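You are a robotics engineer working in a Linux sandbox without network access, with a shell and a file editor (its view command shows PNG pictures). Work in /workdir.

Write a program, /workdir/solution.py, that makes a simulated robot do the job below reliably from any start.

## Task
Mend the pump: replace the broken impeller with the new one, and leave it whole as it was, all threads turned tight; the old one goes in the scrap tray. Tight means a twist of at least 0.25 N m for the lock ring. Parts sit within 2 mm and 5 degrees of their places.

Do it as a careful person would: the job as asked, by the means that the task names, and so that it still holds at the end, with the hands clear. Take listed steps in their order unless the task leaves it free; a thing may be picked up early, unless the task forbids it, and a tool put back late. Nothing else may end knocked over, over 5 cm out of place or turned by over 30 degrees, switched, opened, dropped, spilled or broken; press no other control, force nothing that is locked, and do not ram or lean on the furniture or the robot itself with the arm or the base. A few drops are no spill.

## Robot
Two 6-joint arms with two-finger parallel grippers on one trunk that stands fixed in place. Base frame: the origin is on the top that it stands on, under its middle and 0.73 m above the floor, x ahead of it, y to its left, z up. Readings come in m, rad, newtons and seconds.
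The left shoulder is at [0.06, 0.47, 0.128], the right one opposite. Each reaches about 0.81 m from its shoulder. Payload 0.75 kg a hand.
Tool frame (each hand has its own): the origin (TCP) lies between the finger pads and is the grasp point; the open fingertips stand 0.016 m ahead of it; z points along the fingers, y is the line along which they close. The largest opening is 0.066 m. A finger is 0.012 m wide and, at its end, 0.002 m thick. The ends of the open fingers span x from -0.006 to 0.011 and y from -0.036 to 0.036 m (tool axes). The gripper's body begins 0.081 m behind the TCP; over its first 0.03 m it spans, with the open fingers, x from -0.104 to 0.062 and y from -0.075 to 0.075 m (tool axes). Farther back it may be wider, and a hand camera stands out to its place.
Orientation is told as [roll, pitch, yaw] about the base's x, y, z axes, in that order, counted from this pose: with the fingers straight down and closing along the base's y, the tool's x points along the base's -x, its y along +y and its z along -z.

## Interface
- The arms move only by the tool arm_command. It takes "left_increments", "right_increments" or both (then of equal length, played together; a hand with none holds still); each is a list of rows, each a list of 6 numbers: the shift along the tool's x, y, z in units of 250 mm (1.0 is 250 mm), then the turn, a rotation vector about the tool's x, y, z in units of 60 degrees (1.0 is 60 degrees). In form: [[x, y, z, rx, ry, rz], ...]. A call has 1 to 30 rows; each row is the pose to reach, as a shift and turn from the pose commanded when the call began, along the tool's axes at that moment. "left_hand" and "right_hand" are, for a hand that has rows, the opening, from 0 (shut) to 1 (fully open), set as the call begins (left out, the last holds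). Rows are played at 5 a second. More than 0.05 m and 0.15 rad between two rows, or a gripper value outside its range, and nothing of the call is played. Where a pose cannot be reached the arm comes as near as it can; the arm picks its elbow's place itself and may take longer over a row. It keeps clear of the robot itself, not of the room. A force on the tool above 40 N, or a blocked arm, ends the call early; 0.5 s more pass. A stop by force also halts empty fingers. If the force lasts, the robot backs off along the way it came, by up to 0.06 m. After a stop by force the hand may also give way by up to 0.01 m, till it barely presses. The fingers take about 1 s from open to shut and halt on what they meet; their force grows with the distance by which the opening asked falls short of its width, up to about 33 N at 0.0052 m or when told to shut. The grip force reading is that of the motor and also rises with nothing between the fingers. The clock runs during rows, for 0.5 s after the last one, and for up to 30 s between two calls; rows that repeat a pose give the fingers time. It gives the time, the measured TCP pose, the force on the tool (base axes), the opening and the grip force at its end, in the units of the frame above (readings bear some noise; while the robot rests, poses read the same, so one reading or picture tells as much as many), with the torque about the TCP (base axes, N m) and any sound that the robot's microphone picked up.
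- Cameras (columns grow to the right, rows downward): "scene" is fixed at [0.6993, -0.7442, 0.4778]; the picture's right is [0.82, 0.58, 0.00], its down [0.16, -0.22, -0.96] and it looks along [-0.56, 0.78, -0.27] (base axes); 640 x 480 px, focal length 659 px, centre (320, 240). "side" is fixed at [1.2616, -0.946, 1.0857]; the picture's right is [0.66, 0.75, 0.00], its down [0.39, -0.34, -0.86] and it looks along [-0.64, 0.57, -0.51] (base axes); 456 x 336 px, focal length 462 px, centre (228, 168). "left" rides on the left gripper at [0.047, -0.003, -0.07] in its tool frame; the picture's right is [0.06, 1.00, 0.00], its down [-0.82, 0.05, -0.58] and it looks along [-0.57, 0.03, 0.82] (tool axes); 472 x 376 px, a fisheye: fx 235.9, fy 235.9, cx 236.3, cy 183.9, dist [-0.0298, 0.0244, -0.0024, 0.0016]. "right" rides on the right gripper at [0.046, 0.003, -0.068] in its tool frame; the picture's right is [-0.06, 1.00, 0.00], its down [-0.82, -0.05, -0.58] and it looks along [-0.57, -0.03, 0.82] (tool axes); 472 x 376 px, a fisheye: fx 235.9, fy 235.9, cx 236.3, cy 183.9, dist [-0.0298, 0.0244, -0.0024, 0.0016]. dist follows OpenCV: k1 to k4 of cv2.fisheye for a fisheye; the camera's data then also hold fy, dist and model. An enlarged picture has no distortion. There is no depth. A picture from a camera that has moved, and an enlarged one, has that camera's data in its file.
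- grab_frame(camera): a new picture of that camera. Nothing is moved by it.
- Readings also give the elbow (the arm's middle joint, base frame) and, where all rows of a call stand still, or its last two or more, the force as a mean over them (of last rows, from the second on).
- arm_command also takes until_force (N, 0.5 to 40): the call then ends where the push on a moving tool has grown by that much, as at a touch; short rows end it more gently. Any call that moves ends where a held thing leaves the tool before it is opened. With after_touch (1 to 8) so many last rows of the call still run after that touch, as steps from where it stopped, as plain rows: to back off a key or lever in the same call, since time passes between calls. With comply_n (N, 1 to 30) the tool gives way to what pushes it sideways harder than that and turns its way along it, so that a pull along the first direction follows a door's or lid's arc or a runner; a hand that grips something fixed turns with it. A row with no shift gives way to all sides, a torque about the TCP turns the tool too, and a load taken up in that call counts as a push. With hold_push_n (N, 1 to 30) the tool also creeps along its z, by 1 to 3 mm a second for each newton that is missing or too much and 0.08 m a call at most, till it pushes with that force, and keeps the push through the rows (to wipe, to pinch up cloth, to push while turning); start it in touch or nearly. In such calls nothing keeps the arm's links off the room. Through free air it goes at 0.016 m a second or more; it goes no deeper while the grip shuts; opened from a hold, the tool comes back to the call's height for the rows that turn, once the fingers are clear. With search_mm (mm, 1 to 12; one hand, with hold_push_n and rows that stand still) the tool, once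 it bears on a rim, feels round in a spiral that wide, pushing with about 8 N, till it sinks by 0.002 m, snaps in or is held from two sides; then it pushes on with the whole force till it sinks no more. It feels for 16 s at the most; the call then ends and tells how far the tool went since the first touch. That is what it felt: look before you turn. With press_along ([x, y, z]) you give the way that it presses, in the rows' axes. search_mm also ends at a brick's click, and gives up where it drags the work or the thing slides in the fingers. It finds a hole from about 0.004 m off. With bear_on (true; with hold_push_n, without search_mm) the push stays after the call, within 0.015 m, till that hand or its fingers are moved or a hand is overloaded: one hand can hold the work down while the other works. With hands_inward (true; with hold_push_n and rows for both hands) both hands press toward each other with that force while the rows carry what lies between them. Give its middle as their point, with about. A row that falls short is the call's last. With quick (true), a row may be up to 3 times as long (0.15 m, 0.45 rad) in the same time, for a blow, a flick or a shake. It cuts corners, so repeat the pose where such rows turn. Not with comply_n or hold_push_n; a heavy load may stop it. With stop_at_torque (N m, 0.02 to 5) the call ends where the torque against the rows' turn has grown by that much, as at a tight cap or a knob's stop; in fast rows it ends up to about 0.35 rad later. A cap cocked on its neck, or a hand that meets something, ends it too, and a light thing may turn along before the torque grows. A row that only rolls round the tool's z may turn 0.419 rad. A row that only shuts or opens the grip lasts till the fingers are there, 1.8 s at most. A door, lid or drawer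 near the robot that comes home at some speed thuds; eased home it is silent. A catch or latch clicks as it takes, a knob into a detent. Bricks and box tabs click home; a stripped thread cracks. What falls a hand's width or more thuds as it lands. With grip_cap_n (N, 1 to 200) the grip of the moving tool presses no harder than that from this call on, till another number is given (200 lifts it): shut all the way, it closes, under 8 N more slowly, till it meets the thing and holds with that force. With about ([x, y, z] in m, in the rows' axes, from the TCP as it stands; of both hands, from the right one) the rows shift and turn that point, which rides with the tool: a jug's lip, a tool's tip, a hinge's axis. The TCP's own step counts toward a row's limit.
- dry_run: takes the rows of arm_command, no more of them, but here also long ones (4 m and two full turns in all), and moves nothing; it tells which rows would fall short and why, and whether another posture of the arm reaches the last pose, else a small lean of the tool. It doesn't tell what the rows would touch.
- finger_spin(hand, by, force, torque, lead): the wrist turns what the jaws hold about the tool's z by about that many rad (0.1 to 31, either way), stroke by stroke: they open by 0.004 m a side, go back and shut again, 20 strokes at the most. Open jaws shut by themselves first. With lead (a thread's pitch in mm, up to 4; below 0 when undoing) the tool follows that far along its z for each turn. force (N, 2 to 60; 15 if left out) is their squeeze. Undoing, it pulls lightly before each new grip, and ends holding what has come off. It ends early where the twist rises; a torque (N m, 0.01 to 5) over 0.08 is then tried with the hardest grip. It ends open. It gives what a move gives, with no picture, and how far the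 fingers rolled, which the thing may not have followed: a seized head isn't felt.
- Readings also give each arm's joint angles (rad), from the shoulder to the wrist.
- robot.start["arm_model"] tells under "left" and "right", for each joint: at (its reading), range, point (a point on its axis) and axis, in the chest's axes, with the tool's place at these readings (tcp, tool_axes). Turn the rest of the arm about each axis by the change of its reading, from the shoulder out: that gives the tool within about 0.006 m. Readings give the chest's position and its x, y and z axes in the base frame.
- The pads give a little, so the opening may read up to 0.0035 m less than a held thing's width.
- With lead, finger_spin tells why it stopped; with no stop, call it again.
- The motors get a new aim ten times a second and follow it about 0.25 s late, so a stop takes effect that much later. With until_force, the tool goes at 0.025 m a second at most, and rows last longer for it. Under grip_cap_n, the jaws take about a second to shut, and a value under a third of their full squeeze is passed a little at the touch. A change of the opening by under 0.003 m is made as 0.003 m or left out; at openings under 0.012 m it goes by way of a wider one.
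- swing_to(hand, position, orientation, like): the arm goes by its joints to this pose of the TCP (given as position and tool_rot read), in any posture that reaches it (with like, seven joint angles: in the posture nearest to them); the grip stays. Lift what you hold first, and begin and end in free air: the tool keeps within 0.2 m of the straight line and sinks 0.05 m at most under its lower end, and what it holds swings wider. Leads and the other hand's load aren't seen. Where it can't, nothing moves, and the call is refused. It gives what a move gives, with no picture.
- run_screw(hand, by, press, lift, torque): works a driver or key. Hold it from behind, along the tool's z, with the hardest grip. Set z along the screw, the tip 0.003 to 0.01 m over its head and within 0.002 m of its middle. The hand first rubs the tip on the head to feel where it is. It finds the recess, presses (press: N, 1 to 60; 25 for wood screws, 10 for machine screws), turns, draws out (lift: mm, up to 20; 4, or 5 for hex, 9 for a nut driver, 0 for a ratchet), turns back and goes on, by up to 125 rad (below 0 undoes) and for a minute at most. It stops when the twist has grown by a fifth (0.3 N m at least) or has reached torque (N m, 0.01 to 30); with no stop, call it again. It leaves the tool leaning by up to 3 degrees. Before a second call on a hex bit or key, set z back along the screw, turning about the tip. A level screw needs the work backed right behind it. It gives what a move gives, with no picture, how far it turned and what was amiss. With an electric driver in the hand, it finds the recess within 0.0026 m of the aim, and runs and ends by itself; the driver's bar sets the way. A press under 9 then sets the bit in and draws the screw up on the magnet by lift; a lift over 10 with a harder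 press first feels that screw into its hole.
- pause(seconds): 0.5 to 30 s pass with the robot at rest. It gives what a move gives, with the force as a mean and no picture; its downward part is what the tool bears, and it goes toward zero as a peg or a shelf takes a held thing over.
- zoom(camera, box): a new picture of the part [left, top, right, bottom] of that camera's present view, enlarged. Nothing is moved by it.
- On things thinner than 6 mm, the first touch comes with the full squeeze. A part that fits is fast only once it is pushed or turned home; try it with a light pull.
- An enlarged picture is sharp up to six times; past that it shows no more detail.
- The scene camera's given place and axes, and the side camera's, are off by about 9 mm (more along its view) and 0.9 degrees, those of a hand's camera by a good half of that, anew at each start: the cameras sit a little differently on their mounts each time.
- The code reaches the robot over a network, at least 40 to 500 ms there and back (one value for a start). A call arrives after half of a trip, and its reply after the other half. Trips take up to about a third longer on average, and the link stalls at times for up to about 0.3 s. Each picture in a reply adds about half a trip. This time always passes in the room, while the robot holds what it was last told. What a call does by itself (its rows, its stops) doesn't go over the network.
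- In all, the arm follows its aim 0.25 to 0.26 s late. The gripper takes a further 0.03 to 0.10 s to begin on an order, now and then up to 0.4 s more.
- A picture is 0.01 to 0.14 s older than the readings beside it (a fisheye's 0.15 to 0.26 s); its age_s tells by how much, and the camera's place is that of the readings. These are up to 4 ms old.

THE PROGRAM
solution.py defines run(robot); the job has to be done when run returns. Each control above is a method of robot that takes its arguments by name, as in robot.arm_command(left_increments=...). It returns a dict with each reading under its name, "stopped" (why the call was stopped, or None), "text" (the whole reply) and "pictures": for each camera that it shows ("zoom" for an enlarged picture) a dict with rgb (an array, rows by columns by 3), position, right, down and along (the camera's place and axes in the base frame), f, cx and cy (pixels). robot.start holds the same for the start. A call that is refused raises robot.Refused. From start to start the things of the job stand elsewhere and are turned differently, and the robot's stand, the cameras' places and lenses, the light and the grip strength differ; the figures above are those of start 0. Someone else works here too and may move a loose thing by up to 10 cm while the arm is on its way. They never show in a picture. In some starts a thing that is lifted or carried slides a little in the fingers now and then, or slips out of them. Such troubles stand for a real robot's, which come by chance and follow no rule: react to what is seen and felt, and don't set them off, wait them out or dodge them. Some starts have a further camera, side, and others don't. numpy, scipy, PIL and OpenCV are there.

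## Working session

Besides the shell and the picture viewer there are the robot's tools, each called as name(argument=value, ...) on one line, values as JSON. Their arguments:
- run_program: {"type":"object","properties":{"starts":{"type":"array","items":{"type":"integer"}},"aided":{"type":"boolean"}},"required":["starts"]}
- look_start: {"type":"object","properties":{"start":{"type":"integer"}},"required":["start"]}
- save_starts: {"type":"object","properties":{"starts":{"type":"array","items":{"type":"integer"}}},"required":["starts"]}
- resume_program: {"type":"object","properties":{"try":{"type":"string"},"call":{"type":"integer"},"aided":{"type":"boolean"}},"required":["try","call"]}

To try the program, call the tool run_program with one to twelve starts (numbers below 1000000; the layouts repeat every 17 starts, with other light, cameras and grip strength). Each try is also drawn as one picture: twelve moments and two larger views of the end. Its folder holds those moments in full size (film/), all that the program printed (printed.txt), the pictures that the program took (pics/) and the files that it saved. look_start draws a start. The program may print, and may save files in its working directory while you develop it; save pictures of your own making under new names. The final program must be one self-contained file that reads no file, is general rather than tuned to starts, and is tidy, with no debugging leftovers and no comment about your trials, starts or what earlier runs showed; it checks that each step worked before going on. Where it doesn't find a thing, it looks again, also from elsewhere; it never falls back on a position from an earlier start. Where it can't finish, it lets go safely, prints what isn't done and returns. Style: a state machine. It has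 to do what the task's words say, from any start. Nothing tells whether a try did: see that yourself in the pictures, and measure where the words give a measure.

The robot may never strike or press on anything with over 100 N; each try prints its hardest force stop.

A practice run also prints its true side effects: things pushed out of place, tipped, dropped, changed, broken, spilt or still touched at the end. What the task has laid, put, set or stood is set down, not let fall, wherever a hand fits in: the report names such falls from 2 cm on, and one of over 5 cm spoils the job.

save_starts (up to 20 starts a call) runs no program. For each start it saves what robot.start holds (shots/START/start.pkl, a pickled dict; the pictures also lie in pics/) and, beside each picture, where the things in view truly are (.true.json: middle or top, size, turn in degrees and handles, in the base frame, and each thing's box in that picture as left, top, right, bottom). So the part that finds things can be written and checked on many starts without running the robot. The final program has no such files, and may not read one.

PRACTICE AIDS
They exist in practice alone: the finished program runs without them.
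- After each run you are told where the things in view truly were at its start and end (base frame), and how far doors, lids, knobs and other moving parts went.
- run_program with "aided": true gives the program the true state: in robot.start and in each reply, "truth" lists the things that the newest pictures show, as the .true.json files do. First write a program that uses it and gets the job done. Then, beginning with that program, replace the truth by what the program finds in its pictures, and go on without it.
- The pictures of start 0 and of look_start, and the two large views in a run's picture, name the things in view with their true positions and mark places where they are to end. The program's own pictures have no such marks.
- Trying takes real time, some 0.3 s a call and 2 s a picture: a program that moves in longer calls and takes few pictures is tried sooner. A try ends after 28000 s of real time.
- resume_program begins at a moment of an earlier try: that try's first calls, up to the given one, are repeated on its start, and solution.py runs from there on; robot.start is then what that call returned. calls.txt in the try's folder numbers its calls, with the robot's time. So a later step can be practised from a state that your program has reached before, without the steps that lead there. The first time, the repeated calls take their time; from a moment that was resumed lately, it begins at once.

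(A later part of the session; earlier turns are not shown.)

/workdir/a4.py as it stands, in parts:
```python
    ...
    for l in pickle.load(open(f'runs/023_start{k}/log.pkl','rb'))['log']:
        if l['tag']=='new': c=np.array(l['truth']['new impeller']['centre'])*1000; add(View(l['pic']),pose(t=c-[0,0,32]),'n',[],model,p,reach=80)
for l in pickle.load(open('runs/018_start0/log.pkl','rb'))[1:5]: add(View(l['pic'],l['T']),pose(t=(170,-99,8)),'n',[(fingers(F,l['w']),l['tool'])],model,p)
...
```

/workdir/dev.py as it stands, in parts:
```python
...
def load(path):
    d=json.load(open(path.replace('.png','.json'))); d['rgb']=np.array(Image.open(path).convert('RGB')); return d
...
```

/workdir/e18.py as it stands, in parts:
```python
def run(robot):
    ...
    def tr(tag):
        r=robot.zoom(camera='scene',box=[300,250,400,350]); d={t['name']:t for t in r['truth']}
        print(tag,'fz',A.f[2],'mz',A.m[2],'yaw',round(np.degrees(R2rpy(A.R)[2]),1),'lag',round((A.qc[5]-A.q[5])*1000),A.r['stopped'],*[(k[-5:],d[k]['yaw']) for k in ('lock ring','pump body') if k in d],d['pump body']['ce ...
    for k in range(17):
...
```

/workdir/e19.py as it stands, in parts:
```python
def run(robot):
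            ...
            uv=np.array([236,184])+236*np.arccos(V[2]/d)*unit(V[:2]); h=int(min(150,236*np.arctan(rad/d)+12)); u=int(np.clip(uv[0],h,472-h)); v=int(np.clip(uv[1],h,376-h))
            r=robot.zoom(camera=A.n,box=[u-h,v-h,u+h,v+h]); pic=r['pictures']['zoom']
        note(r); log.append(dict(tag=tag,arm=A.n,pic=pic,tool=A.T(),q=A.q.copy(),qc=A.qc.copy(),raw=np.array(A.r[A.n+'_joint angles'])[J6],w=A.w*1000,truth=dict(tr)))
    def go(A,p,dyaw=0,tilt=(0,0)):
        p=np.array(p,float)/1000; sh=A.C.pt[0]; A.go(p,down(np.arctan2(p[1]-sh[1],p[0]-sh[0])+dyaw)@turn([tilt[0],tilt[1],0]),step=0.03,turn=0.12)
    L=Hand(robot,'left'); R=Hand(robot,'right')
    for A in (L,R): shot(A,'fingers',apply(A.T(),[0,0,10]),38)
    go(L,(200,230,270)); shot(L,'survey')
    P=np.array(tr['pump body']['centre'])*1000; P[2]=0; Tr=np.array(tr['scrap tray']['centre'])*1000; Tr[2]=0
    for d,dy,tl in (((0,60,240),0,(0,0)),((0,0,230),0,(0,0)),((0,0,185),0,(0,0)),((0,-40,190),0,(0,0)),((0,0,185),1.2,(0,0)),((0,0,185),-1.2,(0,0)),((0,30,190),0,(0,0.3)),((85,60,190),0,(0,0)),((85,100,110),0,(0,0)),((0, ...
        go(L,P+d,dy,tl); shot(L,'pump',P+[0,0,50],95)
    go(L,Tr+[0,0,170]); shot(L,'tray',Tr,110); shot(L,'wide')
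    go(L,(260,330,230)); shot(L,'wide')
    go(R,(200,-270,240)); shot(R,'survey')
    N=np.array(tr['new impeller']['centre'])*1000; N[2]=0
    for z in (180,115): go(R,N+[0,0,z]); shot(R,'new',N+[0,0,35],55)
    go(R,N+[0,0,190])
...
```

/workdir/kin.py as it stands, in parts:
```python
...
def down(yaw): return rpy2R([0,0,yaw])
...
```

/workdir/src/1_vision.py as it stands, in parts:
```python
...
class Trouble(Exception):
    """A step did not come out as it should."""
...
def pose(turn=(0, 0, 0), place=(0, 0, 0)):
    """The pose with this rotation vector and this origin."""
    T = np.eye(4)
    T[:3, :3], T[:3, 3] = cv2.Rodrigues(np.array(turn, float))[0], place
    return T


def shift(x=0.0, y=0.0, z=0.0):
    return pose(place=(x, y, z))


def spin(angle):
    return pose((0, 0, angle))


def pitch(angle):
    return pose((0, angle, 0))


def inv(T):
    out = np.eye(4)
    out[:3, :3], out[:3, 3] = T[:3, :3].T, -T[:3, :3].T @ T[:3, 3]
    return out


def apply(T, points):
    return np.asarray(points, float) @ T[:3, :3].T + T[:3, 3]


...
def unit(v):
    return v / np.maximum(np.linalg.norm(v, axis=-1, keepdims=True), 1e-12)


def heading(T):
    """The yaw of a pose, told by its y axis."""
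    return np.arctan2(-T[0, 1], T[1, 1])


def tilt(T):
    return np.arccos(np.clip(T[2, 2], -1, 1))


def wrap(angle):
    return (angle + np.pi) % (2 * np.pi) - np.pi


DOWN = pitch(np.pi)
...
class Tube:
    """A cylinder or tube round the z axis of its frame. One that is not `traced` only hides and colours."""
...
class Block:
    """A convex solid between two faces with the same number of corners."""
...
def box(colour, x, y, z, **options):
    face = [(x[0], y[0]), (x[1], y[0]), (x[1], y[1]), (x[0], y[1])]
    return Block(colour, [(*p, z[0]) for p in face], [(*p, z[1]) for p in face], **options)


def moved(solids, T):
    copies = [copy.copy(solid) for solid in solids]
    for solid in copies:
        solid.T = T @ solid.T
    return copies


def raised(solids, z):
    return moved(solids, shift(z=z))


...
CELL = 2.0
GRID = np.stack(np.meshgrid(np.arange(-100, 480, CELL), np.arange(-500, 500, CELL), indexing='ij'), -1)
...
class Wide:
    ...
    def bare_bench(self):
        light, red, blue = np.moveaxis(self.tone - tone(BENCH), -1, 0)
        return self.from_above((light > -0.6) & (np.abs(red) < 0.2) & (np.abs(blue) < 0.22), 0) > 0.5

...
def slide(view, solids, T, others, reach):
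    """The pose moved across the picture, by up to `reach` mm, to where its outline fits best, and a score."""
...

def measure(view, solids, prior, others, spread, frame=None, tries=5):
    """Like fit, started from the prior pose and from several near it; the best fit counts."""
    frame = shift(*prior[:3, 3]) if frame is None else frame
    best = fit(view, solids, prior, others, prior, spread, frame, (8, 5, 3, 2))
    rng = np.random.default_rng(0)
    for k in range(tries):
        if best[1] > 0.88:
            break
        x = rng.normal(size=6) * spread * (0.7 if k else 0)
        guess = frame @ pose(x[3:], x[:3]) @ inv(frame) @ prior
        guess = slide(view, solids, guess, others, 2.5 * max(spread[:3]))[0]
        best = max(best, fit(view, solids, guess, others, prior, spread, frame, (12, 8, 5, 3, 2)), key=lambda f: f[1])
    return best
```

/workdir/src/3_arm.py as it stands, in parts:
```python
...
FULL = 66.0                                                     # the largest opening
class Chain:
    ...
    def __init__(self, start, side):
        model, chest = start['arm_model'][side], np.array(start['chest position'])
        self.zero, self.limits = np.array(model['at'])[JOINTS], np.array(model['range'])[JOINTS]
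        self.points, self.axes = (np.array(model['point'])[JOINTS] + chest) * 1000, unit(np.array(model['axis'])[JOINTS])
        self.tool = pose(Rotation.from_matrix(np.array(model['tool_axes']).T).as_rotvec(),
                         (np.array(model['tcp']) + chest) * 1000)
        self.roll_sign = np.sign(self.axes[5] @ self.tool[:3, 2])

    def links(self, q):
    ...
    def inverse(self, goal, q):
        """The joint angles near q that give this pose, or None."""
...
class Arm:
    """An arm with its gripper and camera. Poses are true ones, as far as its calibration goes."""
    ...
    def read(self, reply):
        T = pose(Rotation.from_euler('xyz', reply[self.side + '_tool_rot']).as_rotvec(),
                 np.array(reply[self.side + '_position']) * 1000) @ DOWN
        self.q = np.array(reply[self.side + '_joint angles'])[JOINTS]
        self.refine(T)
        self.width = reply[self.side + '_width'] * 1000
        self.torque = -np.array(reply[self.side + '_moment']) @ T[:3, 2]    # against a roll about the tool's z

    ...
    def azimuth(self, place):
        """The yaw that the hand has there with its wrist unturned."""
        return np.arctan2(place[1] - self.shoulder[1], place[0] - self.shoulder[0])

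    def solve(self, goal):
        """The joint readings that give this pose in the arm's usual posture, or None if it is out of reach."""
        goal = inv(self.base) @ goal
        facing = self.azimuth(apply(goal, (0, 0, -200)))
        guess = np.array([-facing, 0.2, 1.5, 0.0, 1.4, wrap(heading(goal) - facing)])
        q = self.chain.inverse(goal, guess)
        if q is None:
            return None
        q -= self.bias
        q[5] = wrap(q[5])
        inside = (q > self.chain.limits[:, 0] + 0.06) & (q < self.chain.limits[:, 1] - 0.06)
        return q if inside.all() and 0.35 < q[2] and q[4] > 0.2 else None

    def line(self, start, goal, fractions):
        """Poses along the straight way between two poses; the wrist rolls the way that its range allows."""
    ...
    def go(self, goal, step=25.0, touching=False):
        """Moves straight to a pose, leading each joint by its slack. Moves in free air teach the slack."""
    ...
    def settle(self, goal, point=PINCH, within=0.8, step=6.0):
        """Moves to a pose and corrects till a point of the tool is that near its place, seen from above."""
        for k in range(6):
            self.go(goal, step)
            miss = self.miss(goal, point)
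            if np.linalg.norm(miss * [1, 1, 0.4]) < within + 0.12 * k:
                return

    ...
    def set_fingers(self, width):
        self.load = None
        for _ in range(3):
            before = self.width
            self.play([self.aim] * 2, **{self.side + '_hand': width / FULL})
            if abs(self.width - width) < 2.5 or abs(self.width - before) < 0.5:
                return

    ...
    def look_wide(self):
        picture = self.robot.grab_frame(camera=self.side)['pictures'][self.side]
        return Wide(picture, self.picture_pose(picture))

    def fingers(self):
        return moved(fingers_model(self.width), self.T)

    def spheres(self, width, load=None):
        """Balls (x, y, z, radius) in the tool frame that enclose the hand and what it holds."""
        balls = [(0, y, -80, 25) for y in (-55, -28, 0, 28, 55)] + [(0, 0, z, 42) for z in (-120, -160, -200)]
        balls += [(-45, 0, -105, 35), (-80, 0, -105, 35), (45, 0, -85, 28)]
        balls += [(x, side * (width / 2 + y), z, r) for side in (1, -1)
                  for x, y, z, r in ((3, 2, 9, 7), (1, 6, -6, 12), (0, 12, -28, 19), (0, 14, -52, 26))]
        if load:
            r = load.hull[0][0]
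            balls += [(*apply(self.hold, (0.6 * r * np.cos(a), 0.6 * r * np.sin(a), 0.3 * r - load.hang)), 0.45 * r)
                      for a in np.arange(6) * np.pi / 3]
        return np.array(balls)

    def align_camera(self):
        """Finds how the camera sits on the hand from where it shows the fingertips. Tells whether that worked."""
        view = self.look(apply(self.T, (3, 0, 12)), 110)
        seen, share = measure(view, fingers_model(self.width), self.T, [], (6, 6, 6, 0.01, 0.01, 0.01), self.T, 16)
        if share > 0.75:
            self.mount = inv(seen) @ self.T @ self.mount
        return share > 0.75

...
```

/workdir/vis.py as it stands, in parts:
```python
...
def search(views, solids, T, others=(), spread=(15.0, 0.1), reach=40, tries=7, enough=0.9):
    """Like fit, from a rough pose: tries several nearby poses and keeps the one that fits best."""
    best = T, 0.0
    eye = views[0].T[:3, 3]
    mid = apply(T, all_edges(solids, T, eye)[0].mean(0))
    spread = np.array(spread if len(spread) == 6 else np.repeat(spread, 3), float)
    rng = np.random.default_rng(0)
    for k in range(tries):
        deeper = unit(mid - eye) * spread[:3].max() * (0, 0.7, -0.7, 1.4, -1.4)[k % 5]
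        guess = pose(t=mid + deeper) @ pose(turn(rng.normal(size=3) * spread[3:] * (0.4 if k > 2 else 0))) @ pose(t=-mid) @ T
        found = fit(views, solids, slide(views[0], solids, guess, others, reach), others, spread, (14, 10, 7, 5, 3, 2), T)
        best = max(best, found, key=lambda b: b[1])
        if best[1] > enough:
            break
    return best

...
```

View /tmp/a.png

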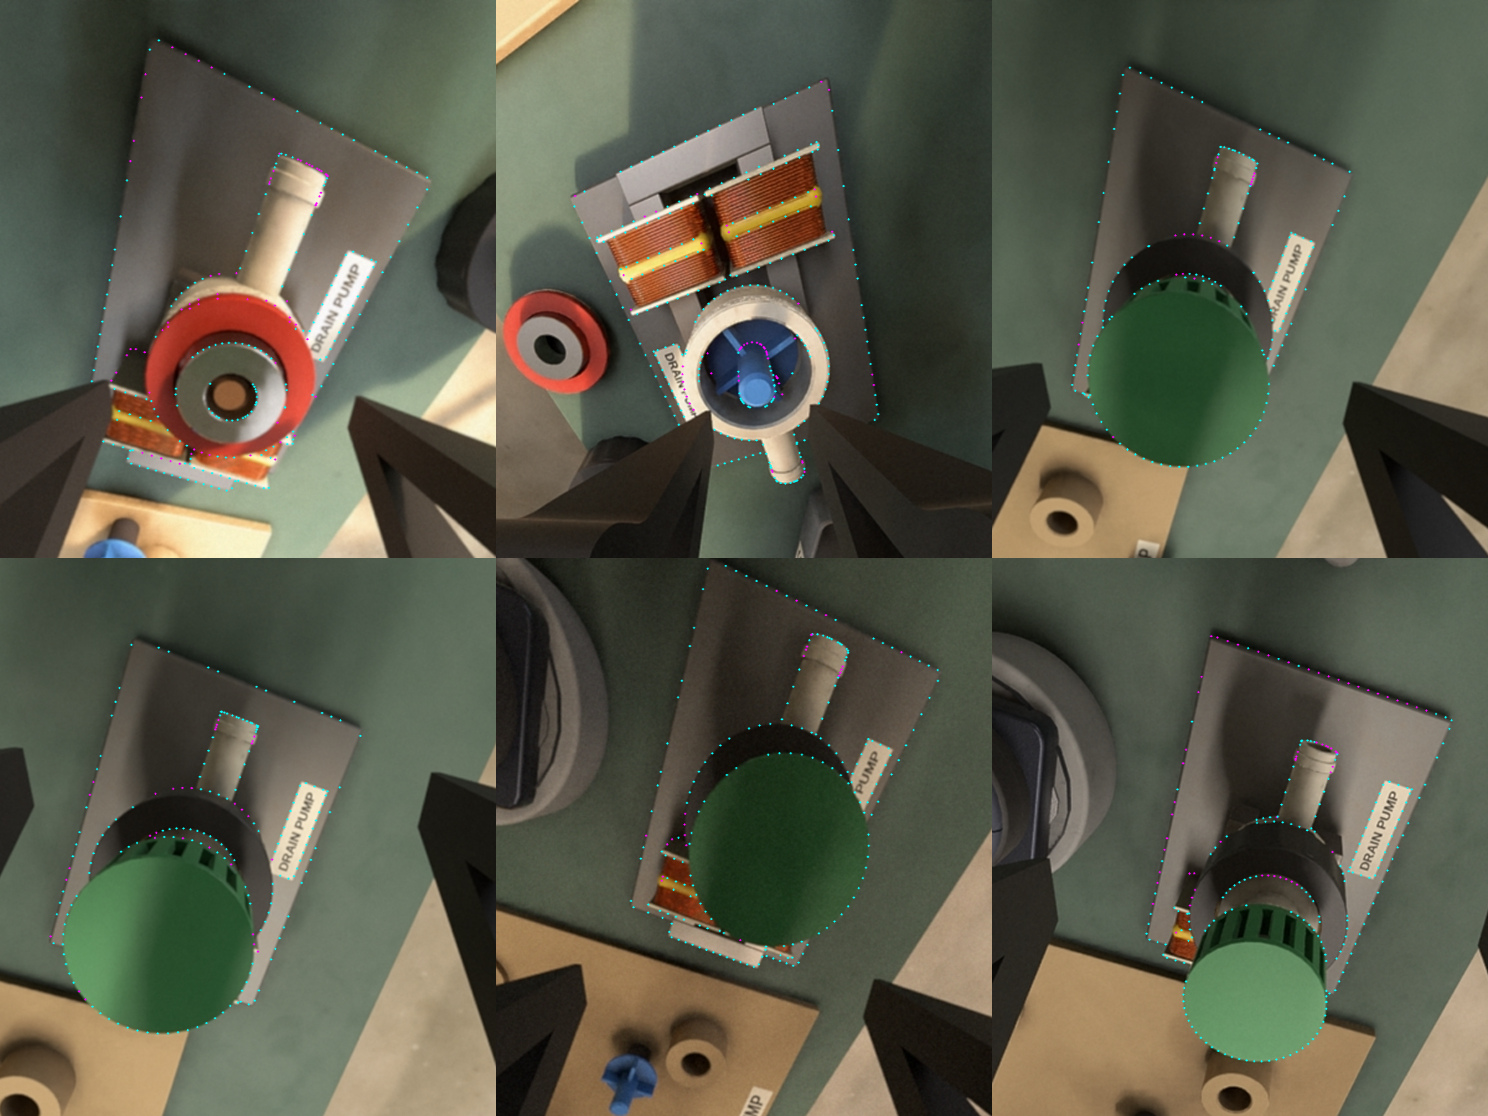

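```bash
cd /workdir/src && cat > 2_models.py <<'E'


# ---------------------------------------------------------------- the things of the job

GREY, STEEL, CREAM, WHITE = (112, 105, 102), (138, 132, 128), (220, 205, 180), (240, 238, 232)
BLACK, DARK, SHADE, HOLLOW = (55, 50, 50), (48, 44, 42), (50, 35, 25), (150, 135, 110)
COPPER, YELLOW, BROWN = (165, 75, 35), (235, 195, 70), (170, 110, 65)
RED, GREEN, BLUE = (205, 60, 45), (75, 165, 90), (95, 150, 225)

RING_TIGHT, RING_LOOSE, THREAD_PITCH = 67.0, 74.0, 3.0      # heights of the ring's lower edge; rise per turn
PINCH = np.array([3.0, 0.0, 12.0])                          # where the pads meet a thing, in the tool frame


def fingers_model(width):
    solids = []
    for side in (1, -1):
        y = width / 2 - 0.2
        tip = np.array([(-2, y, 16), (8, y, 16), (8, y + 1.6, 16), (-2, y + 1.6, 16)]) * [1, side, 1]
        root = np.array([(-19, y + 5, -28), (17, y + 5, -28), (17, y + 21, -28), (-19, y + 21, -28)]) * [1, side, 1]
        solids += [Block(DARK, tip, root, spacing=2),
                   Block(DARK, root + [0, 0, 0.2], root * [1.6, 1, 1] + [0, 3 * side, -28], traced=False)]
    return solids


def body_model():
    spout = pose((-np.pi / 2, 0, 0), (0, 0, 57.5))
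    solids = [box(GREY, (-55, 55), (-75, 75), (0, 6)), box(WHITE, (36.8, 50.1), (-3.3, 43.1), (6, 6.1)),
              box(STEEL, (-26.4, 26.4), (-72.4, -58), (8, 37.5)), box(STEEL, (-23, 23), (-58, 18), (8, 36), traced=False),
              Tube(CREAM, 25.8, 48.4, 75, 20.1), Tube(CREAM, 7.1, 22, 57.5, T=spout), Tube(CREAM, 8, 50.5, 55.5, T=spout),
              Tube(HOLLOW, 20.05, 50, 74.7, 19.8, traced=False), Tube(HOLLOW, 20, 48.5, 51, traced=False),
              Tube(SHADE, 9.5, 51, 51.1)]
    for side in (np.array([1, 1]), np.array([-1, -1])):
        solids += [box(CREAM, side * (1.2, 39.9), (-57.5, -55.5), (6, 47.3)),
                   box(CREAM, side * (1.2, 39.9), (-31.3, -29.3), (6, 47.3)),
                   box(COPPER, side * (2.2, 39.5), (-55.5, -31.3), (8, 46), traced=False),
                   box(YELLOW, side * (5.2, 36.5), (-45.5, -41.3), (46, 46.3))]
    return solids


def tray_model():
    solids = [box((160, 152, 148), (-78, 78), (-63, 63), (0, 4), traced=False)]
    for side in (np.array([1, 1]), np.array([-1, -1])):
        solids += [box(GREY, side * (77, 80), (-65, 65), (0, 35)), box(GREY, (-80, 80), side * (62, 65), (0, 35))]
    return solids


BODY = body_model()
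PLATE = [Tube(STEEL, 19, 0, 5, traced=False), Tube(STEEL, 24.8, 5, 8), Tube(RED, 24.8, 8, 14, 15.6),
         Tube((190, 62, 48), 15.7, 8, 19.7, 7.6, traced=False), Tube(STEEL, 15.7, 19.7, 20, 7.3),
         Tube(SHADE, 7.5, 8, 19.6, traced=False)]
COVER = [Tube(HOLLOW, 24, 0, 8, traced=False), Tube(CREAM, 12.2, 8, 26.7), Tube(CREAM, 15.2, 26.7, 30),
         Tube(GREEN, 15.2, 30, 42.7), Tube(GREEN, 22, 42.7, 68)]
RING = [Tube(BLACK, 30, 0.5, 30, 19.8)]


class Thing:
    """Something on the bench. Its frame lies at its foot; T is where it was last seen."""

    def __init__(self, name, solids, hull, patch=None, stances=(np.eye(4),)):
        self.name, self.solids, self.T = name, solids, None
        self.hull = hull            # upright cylinders that enclose it: x, y, z of their tops and radius
        self.patch = patch          # colour, radius and height of the patch by which it is found
        self.stances = stances      # the ways in which it may stand or lie round that patch


class Part(Thing):
    """A thing that is carried, and that has a seat in the pump."""

    def __init__(self, *args, tips, width, opening, seat, entry, seated=None, carried=None, hang=0.0, centre=PINCH[0]):
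        super().__init__(*args)
        self.tips, self.centre = tips, centre       # height of the fingertips on it; its axis' x in the tool frame
        self.width, self.opening = width, opening   # the fingers' reading when they hold it and when they approach
        self.seat, self.entry = seat, entry         # heights of its foot in the pump: home, and just clear
        self.seated, self.carried = seated or self.solids, carried or self.solids
        self.hang = hang                            # how far it reaches below its foot when it is carried

    def grip(self, yaw, lean=0.0):
        """A pose of the hand on it, in its own frame."""
        return shift(z=self.tips + 16 - PINCH[2]) @ pitch(lean) @ spin(yaw) @ DOWN @ shift(-self.centre, 0, -PINCH[2])


def impeller(name, colour):
    lying = [spin(a) @ shift(z=19) @ pitch(1.26) @ shift(z=-34) for a in np.arange(16) * np.pi / 8]
    return Part(name, [Tube(BLACK, 9, 0, 27.5), Tube(colour, 18, 27.5, 29), Tube(colour, 5.9, 29, 63.2)],
                [(0, 0, 0, 9), (0, 0, 40, 18), (0, 0, 64, 7)], (colour, 16, 35), [np.eye(4)] + lying,
                tips=50, width=10.5, opening=32, seat=24, entry=57,
                seated=[Tube(np.array(colour) * 0.45, 18, 27.5, 29), Tube(np.array(colour) * 0.5, 5.8, 29, 45, traced=False),
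                        Tube(colour, 6, 45, 63.2)])
E
python3 - <<'E'
import re
s=open('3_arm.py').read()
s=s.replace("""        self.roll_sign = np.sign(self.axes[5] @ self.tool[:3, 2])
""","""        self.swing_sign, self.roll_sign = np.sign(self.axes[0, 2]), np.sign(self.axes[5] @ self.tool[:3, 2])
""")
s=s.replace("""        guess = np.array([-facing, 0.2, 1.5, 0.0, 1.4, wrap(heading(goal) - facing)])
        q = self.chain.inverse(goal, guess)
""","""        roll = wrap(facing - heading(goal)) * self.chain.roll_sign
        q = self.chain.inverse(goal, [facing * self.chain.swing_sign, 0.2, 1.5, 0.0, 1.4, roll])
""")
s=s.replace("r = load.hull[0][0]","r = max(cylinder[3] for cylinder in load.hull)")
open('3_arm.py','w').write(s)
E
cat > 4_bench.py <<'E'


# ---------------------------------------------------------------- seeing, moving and carrying

TRUNK = [(0, 0, 50, 52), (0, 0, 90, 42)] + [(-0.22 * (z - 75), 0, z, 24) for z in range(120, 480, 30)]
LOOKOUTS = [(170, 70), (170, 200), (150, 330), (290, 160), (30, 260)]      # on an arm's own side
PECKS = [(0, 0), (0, 0), (1.5, 0), (-1.5, 0), (0, 1.5), (0, -1.5)]         # offsets of the tries to seat a part
PROVEN = 0.5                                                               # share of an outline that proves a thing


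def upright(T):
    """The pose of something that stands on the bench, with its axis kept where it is at the working height."""
    return shift(*apply(T, (0, 0, 75))[:2]) @ spin(heading(T))


def levelled(T):
    """The same place and axis, spun so that y is level and x points downhill."""
    axis = T[:3, 2]
    return shift(*T[:3, 3]) @ spin(np.arctan2(axis[1], axis[0])) @ pitch(tilt(T))


class Bench:
    """What is known of the things on the bench, and the skills that look at them and carry them."""

    def __init__(self, robot):
        self.arms = [Arm(robot, 'left'), Arm(robot, 'right')]
        self.pump = Thing('pump', None, None, (GREEN, 22, 145), [spin(a) for a in np.arange(24) * np.pi / 12])
        self.tray = Thing('scrap tray', tray_model(), [(x, y, 35, 50) for x in (-40, 40) for y in (-25, 25)],
                          (STEEL, 70, 20), [spin(a) for a in np.arange(18) * np.pi / 18])
        self.old, self.new = impeller('old impeller', BROWN), impeller('new impeller', BLUE)
        self.plate = Part('wear plate', PLATE, [(0, 0, 20, 25)], (RED, 24, 14),
                          tips=15.3, width=30, opening=44, seat=70, entry=92)
        self.cover = Part('cover', COVER + RING, [(0, 0, 30, 30), (0, 0, 68, 22)], (GREEN, 22, 62),
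                          tips=47, width=42.8, opening=FULL, seat=84, entry=106,
                          seated=COVER, carried=COVER + raised(RING, -17), hang=17)
        self.ring = Part('lock ring', RING, [(0, 0, 30, 30)], tips=10, width=58.5, opening=FULL, seat=RING_TIGHT,
                         entry=106, carried=RING + raised(COVER, -12.7), hang=13, centre=0.0)
        self.things = [self.pump, self.tray, self.old, self.new, self.plate, self.cover, self.ring]
        self.inside = []
        self.assemble([self.old, self.plate, self.cover, self.ring])
        self.bare = np.zeros(GRID.shape[:2], bool)      # where the bench was seen to be empty

    def assemble(self, parts):
        """Notes which parts are in the pump."""
        for part in self.inside:
            part.T = None if self.pump.T is None else self.pump.T @ shift(z=part.seat)
        self.inside = parts
        self.pump.solids = BODY + [solid for part in parts for solid in raised(part.seated, part.seat)]
        self.pump.hull = [(-18, -48, 48, 30), (18, -48, 48, 30), (0, 42, 66, 18), (0, 0, 75, 27)]
        self.pump.hull += [(x, y, z + part.seat, r) for part in parts for x, y, z, r in part.hull]

    def without(self, part):
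        return [other for other in self.inside if other is not part]

    def standing(self, *but):
        """The things whose place on the bench is known."""
        absent = [*but, *self.inside, *(arm.load for arm in self.arms)]
        return [thing for thing in self.things if thing.T is not None and thing not in absent]

    def scenery(self, arm, *but):
        """All the solids that the arm's camera may see."""
        solids = arm.fingers() + [s for thing in self.standing(*but) for s in moved(thing.solids, thing.T)]
        if arm.load and arm.load not in but:
            solids += moved(arm.load.carried, arm.T @ arm.hold)
        return solids

    # -- moving

    def clearance(self, T, balls, *but):
        """The room between the hand at this pose and everything else."""
        posts = np.array(TRUNK + [(*apply(thing.T, top), r) for thing in self.standing(*but) for *top, r in thing.hull]
                         + [(*arm.shoulder, 450, 70) for arm in self.arms])
        centres = apply(T, balls[:, :3])
        beside = np.linalg.norm(centres[:, None, :2] - posts[:, :2], axis=2) - posts[:, 3]
        gaps = np.hypot(np.maximum(beside, 0), np.maximum(centres[:, None, 2] - posts[:, 2], 0)).min(1)
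        return (np.minimum(gaps, centres[:, 2] + 8) - balls[:, 3]).min()

    def ease(self, arm, T, width, *but, rise=70):
        """How good a pose is for work; minus infinity if the arm cannot be there and above it."""
        balls = arm.spheres(width)
        room = min(self.clearance(shift(z=z) @ T, balls, *but) for z in (0, rise))
        q = arm.solve(T) if room > 3 else None
        if q is None or arm.solve(shift(z=rise) @ T) is None:
            return -np.inf
        return min(room, 25) - 4 * abs(q[5]) - 6 * abs(q[3]) - 10 * max(0.0, 0.8 - q[2])

    def travel(self, arm, goal):
        """Goes to a pose, as low as there is room for: up, across and down."""
        balls, margin = arm.spheres(arm.width, arm.load), 12 if arm.calibrated else 25
        start = arm.T
        for height in np.arange(min(start[2, 3], goal[2, 3]), 330, 12):
            a, b = (shift(z=max(0.0, height - T[2, 3])) @ T for T in (start, goal))
            if arm.solve(b) is None:
                break
            middle = arm.line(a, b, [0.5])[0]
            for way in ([a, b], [a, shift(*70 * unit(middle[:2, 3])) @ middle, b]):
                if all(arm.solve(T) is not None for T in way[1:]) and all(
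                        self.clearance(T, balls) > margin
                        for leg in zip(way, way[1:]) for T in arm.line(*leg, np.linspace(0, 1, 20))):
                    for T in way[int(a[2, 3] <= start[2, 3]):] + [goal] * int(b[2, 3] > goal[2, 3]):
                        arm.go(T, 15 if arm.load else 28)
                    return
        raise Trouble(f'the {arm.side} arm finds no free way')

    def park(self, arm):
        place = arm.shoulder * [1, 0.85] + [200, 0]
        if np.linalg.norm(arm.T[:2, 3] - place) > 30:
            self.travel(arm, shift(*place, 255) @ spin(arm.azimuth(place)) @ DOWN)

    def use(self, arm):
        """Gets the other arm out of this one's way."""
        for other in self.arms:
            if other is not arm:
                self.park(other)
        return arm

    def hover(self, arm, point, height):
        """Brings the hand over a point, or as near as the arm reaches with room to spare."""
        facing, balls = arm.azimuth(point), arm.spheres(arm.width)
        for back in (0, 40, 80, 120):
            for turn in (0, 0.6, -0.6, 1.2, -1.2):
                T = shift(*point[:2], height) @ spin(facing) @ shift(-back) @ spin(turn) @ DOWN
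                if self.clearance(T, balls) > 27 and arm.solve(T) is not None:
                    return self.travel(arm, T)
        raise Trouble(f'the {arm.side} arm cannot get a view of a place')

    # -- seeing

    def nearest_arm(self, point):
        return min(self.arms, key=lambda arm: np.linalg.norm(point[:2] - arm.shoulder))

    def see_pump(self, arm, view, spread=3.0):
        """Measures the pump in a view. Tells whether it showed."""
        rise, lean = (1.5, 0.01) if arm.calibrated else (8.0, 0.06)
        prior = upright(self.pump.T) if arm.calibrated else self.pump.T
        T, share = measure(view, self.pump.solids, prior, self.scenery(arm, self.pump),
                           (spread, spread, rise, lean, lean, spread / 60), shift(*apply(prior, (0, 0, 75))),
                           0.62)
        if share > PROVEN - 0.08:
            self.pump.T = T
        return share > PROVEN - 0.08

    def see(self, arm, view, thing, spread):
        """Measures a thing on the bench in a view. Tells whether it showed."""
        if thing is self.pump:
            return self.see_pump(arm, view, spread)
        lying = tilt(thing.T) > 0.6
        lean = 0.04 if lying else 0.012
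        T, share = measure(view, thing.solids, thing.T, self.scenery(arm, thing),
                           (spread, spread, min(spread, 5), lean, lean, spread / 50), shift(*apply(thing.T, (0, 0, 25))))
        if share > PROVEN:
            thing.T = T
        return share > PROVEN

    def watch(self, arm, thing, spread):
        """Looks at a thing where it ought to be and follows it; it counts as lost if it is not there."""
        thing = self.pump if thing in self.inside else thing
        point = apply(thing.T, (0, 0, 45 if thing is self.pump else 20))
        if not any(self.see(arm, arm.look(point), thing, s) for s in (spread, 12.0)):
            thing.T = None
            raise Trouble(f'the {thing.name} is not where it was')

    def see_load(self, arm, view):
        """Measures how the part sits in the fingers; it mostly turns about the line between the pads."""
        T, share = measure(view, arm.load.carried, arm.T @ arm.hold, self.scenery(arm, arm.load),
                           (1.5, 0.5, 2.0, 0.025, 0.08, 0.01), arm.T @ shift(*PINCH))
        if share > PROVEN:
            arm.hold = inv(arm.T) @ T

    def identify(self, arm, thing, place):
        """Tells whether a patch of colour at this place is the thing, and notes its pose."""
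        colour, radius, height = thing.patch
        self.hover(arm, place, 215 if radius > 50 or height > 100 else 150)
        patches = arm.look_wide().patches(*thing.patch)
        if not len(patches) or np.linalg.norm(patches - place, axis=1).min() > 70:
            return False
        place = patches[np.argmin(np.linalg.norm(patches - place, axis=1))]
        view, others = arm.look((*place, min(height, 60))), self.scenery(arm, thing)
        guesses = sorted((slide(view, thing.solids, shift(*place) @ stance, others, 22) for stance in thing.stances),
                         key=lambda guess: -guess[1])
        lean = 0.02 if arm.calibrated else 0.06
        T, share = max((measure(view, thing.solids, T, others, (8, 8, 10, lean, lean, 0.2),
                                shift(*apply(T, (0, 0, height / 2)))) for T, _ in guesses[:4]), key=lambda f: f[1])
        if share > PROVEN + 0.05:
            thing.T = T
        return share > PROVEN + 0.05

    def find(self, thing, near):
        """Looks for a thing from one lookout after another, the ones near a likely place first."""
        thing.T = None
        lookouts = [(arm, np.array([x, y * np.sign(arm.shoulder[1])])) for arm in self.arms for x, y in LOOKOUTS]
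        first = self.nearest_arm(np.array(near))
        lookouts.sort(key=lambda item: np.linalg.norm(item[1] - near[:2]) + 120 * (item[0] is not first))
        tried = []
        for arm, lookout in lookouts:
            self.use(arm)
            if self.pump.T is not None:
                self.calibrate(arm)
            self.hover(arm, lookout, 250)
            for place in arm.look_wide().patches(*thing.patch)[:4]:
                taken = any(np.linalg.norm(place - apply(other.T, top)[:2]) < 0.8 * r
                            for other in self.standing(self.tray) for *top, r in other.hull)
                if taken or np.hypot(*place) < 55 or any(np.linalg.norm(place - p) < 20 for p in tried):
                    continue
                if np.linalg.norm(place - arm.shoulder) < 600:
                    tried.append(place)
                    if self.identify(arm, thing, place):
                        return arm
        raise Trouble(f'the {thing.name} is nowhere to be seen')

    def calibrate(self, arm):
        """Looks at the pump from several poses to learn how the arm's true pose differs from its readings."""
        if arm.calibrated:
            return
        self.use(arm)
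        known, top = self.pump.T, max(z for _, _, z, _ in self.pump.hull)
        shared = any(other.calibrated for other in self.arms)
        facing, sightings = arm.azimuth(known[:2, 3]), []
        side = np.sign(arm.shoulder[1])
        for back, across, above, turn, lean in ((45, 0, 75, 0, 0), (0, 0, 50, 0, 0), (0, 0, 50, 1.5, 0), (30, 0, 50, -0.6, 0),
                                                (20, 0, 55, 0, 0.3), (40, 80, 50, 0, 0), (115, 30, 5, 0, 0)):
            T = (shift(*self.pump.T[:2, 3], top + above) @ spin(facing) @ shift(-back, across * side)
                 @ spin(turn * side) @ pitch(-lean) @ DOWN)
            if arm.solve(T) is None or self.clearance(T, arm.spheres(arm.width)) < 26:
                continue
            self.travel(arm, T)
            if self.see_pump(arm, arm.look(apply(self.pump.T, (0, 0, 50))), 6 if sightings else 15):
                sightings.append((arm.q.copy(), inv(arm.T) @ self.pump.T))
        if len(sightings) < 3:
            self.pump.T = None
            raise Trouble(f'the {arm.side} arm saw the pump too seldom to calibrate itself')
        before = arm.mount
        self.pump.T, error = arm.calibrate(sightings)
        if error > 3.5:
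            arm.bias, arm.mount, self.pump.T = np.zeros(6), before, known
            raise Trouble(f'the views of the {arm.side} arm do not agree')
        if shared:
            arm.base, self.pump.T = upright(known) @ inv(self.pump.T), upright(known)
        arm.calibrated = True

    def map_bench(self, arm):
        """Finds out where the bench is empty on an arm's side."""
        self.bare[:] = False
        x, y = self.pump.T[:2, 3]
        for ahead, aside in ((60, 90), (40, 220), (30, 340)):
            self.hover(arm, np.array([x + ahead, y + aside * np.sign(arm.shoulder[1])]), 250)
            self.bare |= arm.look_wide().bare_bench()

    def free_places(self):
        """Empty places on the bench that leave a part and the fingers room, the best first."""
        bare = cv2.morphologyEx(self.bare.astype(np.uint8), cv2.MORPH_CLOSE, np.ones((3, 3)))
        room = cv2.distanceTransform(np.pad(bare, 1), cv2.DIST_L2, 5)[1:-1, 1:-1] * CELL
        for thing in self.standing():
            for *top, r in thing.hull:
                room = np.minimum(room, np.linalg.norm(GRID - apply(thing.T, top)[:2], axis=2) - r - 12)
        places, room = GRID[::4, ::4][room[::4, ::4] > 37], room[::4, ::4][room[::4, ::4] > 37]
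        cost = np.linalg.norm(places - self.pump.T[:2, 3], axis=1) - 4 * np.minimum(room, 52)
        return [shift(*place) for place in places[np.argsort(cost)]]

    # -- carrying

    def pose_of(self, part):
        return self.pump.T @ shift(z=part.seat) if part in self.inside else part.T

    def plan(self, part, goal, base=None, arms=None):
        """The best way to bring a part to a pose on `base`: its merit, arm, grip and the part's pose at the end."""
        lying = tilt(self.pose_of(part)) > 0.3
        if lying:
            part.T = levelled(part.T)
        T, yaws = self.pose_of(part), np.arange(24) * np.pi / 12
        if lying:
            grips = [part.grip(yaw, -share * tilt(T)) for yaw in (0, np.pi) for share in (0.5, 0.36, 0.64)]
        else:
            grips, yaws = [part.grip(yaw) for yaw in yaws], [heading(T) - heading(goal)]
        source, best = self.pump if part in self.inside else part, (-np.inf, None, None, None)
        for arm in arms or self.arms:
            for grip in grips:
                start = self.ease(arm, T @ grip, part.opening, source) + 10 * arm.calibrated
                for yaw in yaws if start > -np.inf else ():
                    merit = start + self.ease(arm, goal @ spin(yaw) @ grip, part.opening, part, base)
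                    best = max(best, (merit, arm, grip, goal @ spin(yaw)), key=lambda way: way[0])
        return best

    def pick(self, arm, part, grip):
        """Takes a part, looking at it again on the way down, and lifts it clear."""
        def hand(depth):
            return self.pose_of(part) @ grip @ shift(z=depth)

        arm.set_fingers(part.opening)
        free = max(z for _, _, z, _ in part.hull) - part.tips
        self.travel(arm, hand(-free - 40))
        self.watch(arm, part, 6)
        arm.go(hand(-free - 8), 12)
        self.watch(arm, part, 3)
        arm.settle(hand(-free - 4), within=1.5)
        for _ in range(4):
            arm.go(hand(0), 5)
            self.watch(arm, part, 1.5)
            if np.linalg.norm(arm.miss(hand(0))) > 1.0:
                arm.settle(hand(0), step=3)
            miss = arm.miss(hand(0))
            if np.linalg.norm(miss[:2]) < 1.6 and abs(miss[2]) < (1.1 if part is self.plate else 3):
                break
            arm.go(hand(-4), 3)
        self.close_on(arm, part)
        rise = part.entry - part.seat + 6 if part in self.inside else part.hang + 22
        self.assemble(self.without(part))
        arm.go(shift(z=rise) @ arm.T, 4, touching=True)
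        self.see_load(arm, arm.look(apply(arm.T, PINCH)))

    def close_on(self, arm, part):
        arm.set_fingers(0)
        if abs(arm.width - part.width) > 3.5:
            raise Trouble(f'the fingers did not get hold of the {part.name}')
        hold = inv(arm.T) @ self.pose_of(part)
        arm.load, arm.hold = part, shift(y=-apply(hold, (0, 0, part.tips + 4))[1]) @ hold

    def lower(self, arm, goal, height):
        """Lowers the part in the fingers toward a pose till it bears on something. Gives its height over it then."""
        for z in np.arange(height - 3.5, -9, -3.5):
            arm.go(goal @ shift(z=z) @ inv(arm.hold), 2, touching=True)
            height = (inv(goal) @ arm.T @ arm.hold)[2, 3]
            if height - z > 2.6:
                break
        return height

    def put(self, arm, goal, base=None):
        """Sets the part in the fingers down at a pose on `base` (the pump, the tray or the bare bench)."""
        part, frame = arm.load, np.eye(4) if base is None else base.T
        place = inv(frame) @ goal

        def target():
            return (frame if base is None else base.T) @ place

        def hand(height, peck=(0, 0)):
            return target() @ shift(*peck, height) @ inv(arm.hold)

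        def look():
            view = arm.look(apply(arm.T, PINCH + [0, 0, 25]))
            self.see_load(arm, view)
            if base is not None and not self.see(arm, view, base, 3):
                self.watch(arm, base, 8)

        height = part.entry - part.seat if base is self.pump else part.hang + 7
        self.travel(arm, hand(height + (40 if base is self.tray else 14)))
        look()
        for peck in PECKS:
            arm.go(hand(height, peck), 6)
            if base is self.pump:
                look()
                arm.settle(hand(height, peck), apply(arm.hold, (0, 0, 0)), step=3)
            rest = self.lower(arm, target() @ shift(*peck), height)
            if rest < (2.6 if base is self.pump else 4):
                return self.release(arm)
            height = min(height, rest + 6)
        raise Trouble(f'the {part.name} does not go down to its place')

    def release(self, arm):
        """Takes the push off the part, opens the fingers and draws them back."""
        part = arm.load
        arm.go(arm.T, touching=True)
        part.T = arm.T @ arm.hold
        arm.set_fingers(part.opening)
        free = (68 if part is self.ring else max(z for _, _, z, _ in part.hull)) - part.tips
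        arm.go(shift(*(free + 15) * part.T[:3, 2]) @ arm.T, 8)

    def set_aside(self, arm):
        """Stands the part in the fingers on an empty place of the bench, and sees that it stands there."""
        part = arm.load
        turned = spin(heading(arm.T @ arm.hold))
        for place in self.free_places():
            if self.ease(arm, place @ turned @ inv(arm.hold), part.opening, part, rise=110) > 0:
                self.put(arm, place @ turned)
                part.T = shift(*part.T[:2, 3]) @ turned
                if part is self.ring:
                    part, self.cover.T, self.ring.T = self.cover, part.T, None
                return self.watch(arm, part, 3)
        raise Trouble(f'there is no empty place for the {part.name}')

    def carry(self, part, base, height):
        """Brings a part into the pump or the tray; by way of the bench if no arm reaches both ends."""
        for _ in range(3):
            merit, arm, grip, goal = self.plan(part, base.T @ shift(z=height), base)
            if arm is None:
                self.pass_over(part, base)
            elif not arm.calibrated:
                self.calibrate(arm)
            else:
                self.pick(self.use(arm), part, grip)
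                self.put(arm, goal, base)
                return arm
        raise Trouble(f'no arm can bring the {part.name} to the {base.name}')

    def pass_over(self, part, base):
        """Stands a part where the arm that is nearer to `base` reaches it."""
        taker = self.nearest_arm(base.T[:3, 3])
        self.calibrate(self.use(taker))
        self.map_bench(taker)
        for place in self.free_places():
            if self.ease(taker, place @ part.grip(taker.azimuth(place[:2, 3])), part.opening, part) > 0:
                merit, arm, grip, goal = self.plan(part, place)
                if arm is not None:
                    self.calibrate(self.use(arm))
                    self.pick(arm, part, grip)
                    self.put(arm, goal)
                    return self.watch(arm, part, 4)
        raise Trouble(f'the {part.name} is out of reach')
E
python3 - <<'E'
s=open('1_vision.py').read()
s=s.replace('''def measure(view, solids, prior, others, spread, frame=None, tries=5):
    """Like fit, started from the prior pose and from several near it; the best fit counts."""
    frame = shift(*prior[:3, 3]) if frame is None else frame
''','''def measure(view, solids, prior, others, spread, frame, enough=0.8, tries=4):
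    """Like fit, started from the prior pose and then, till the share is enough, from others near it."""
''').replace("if best[1] > 0.88:","if best[1] > enough:")
open('1_vision.py','w').write(s)
s=open('3_arm.py').read()
s=s.replace("self.T, 16)","self.T, 0.92, 16)")
open('3_arm.py','w').write(s)
E
```

```text
(no output)
```

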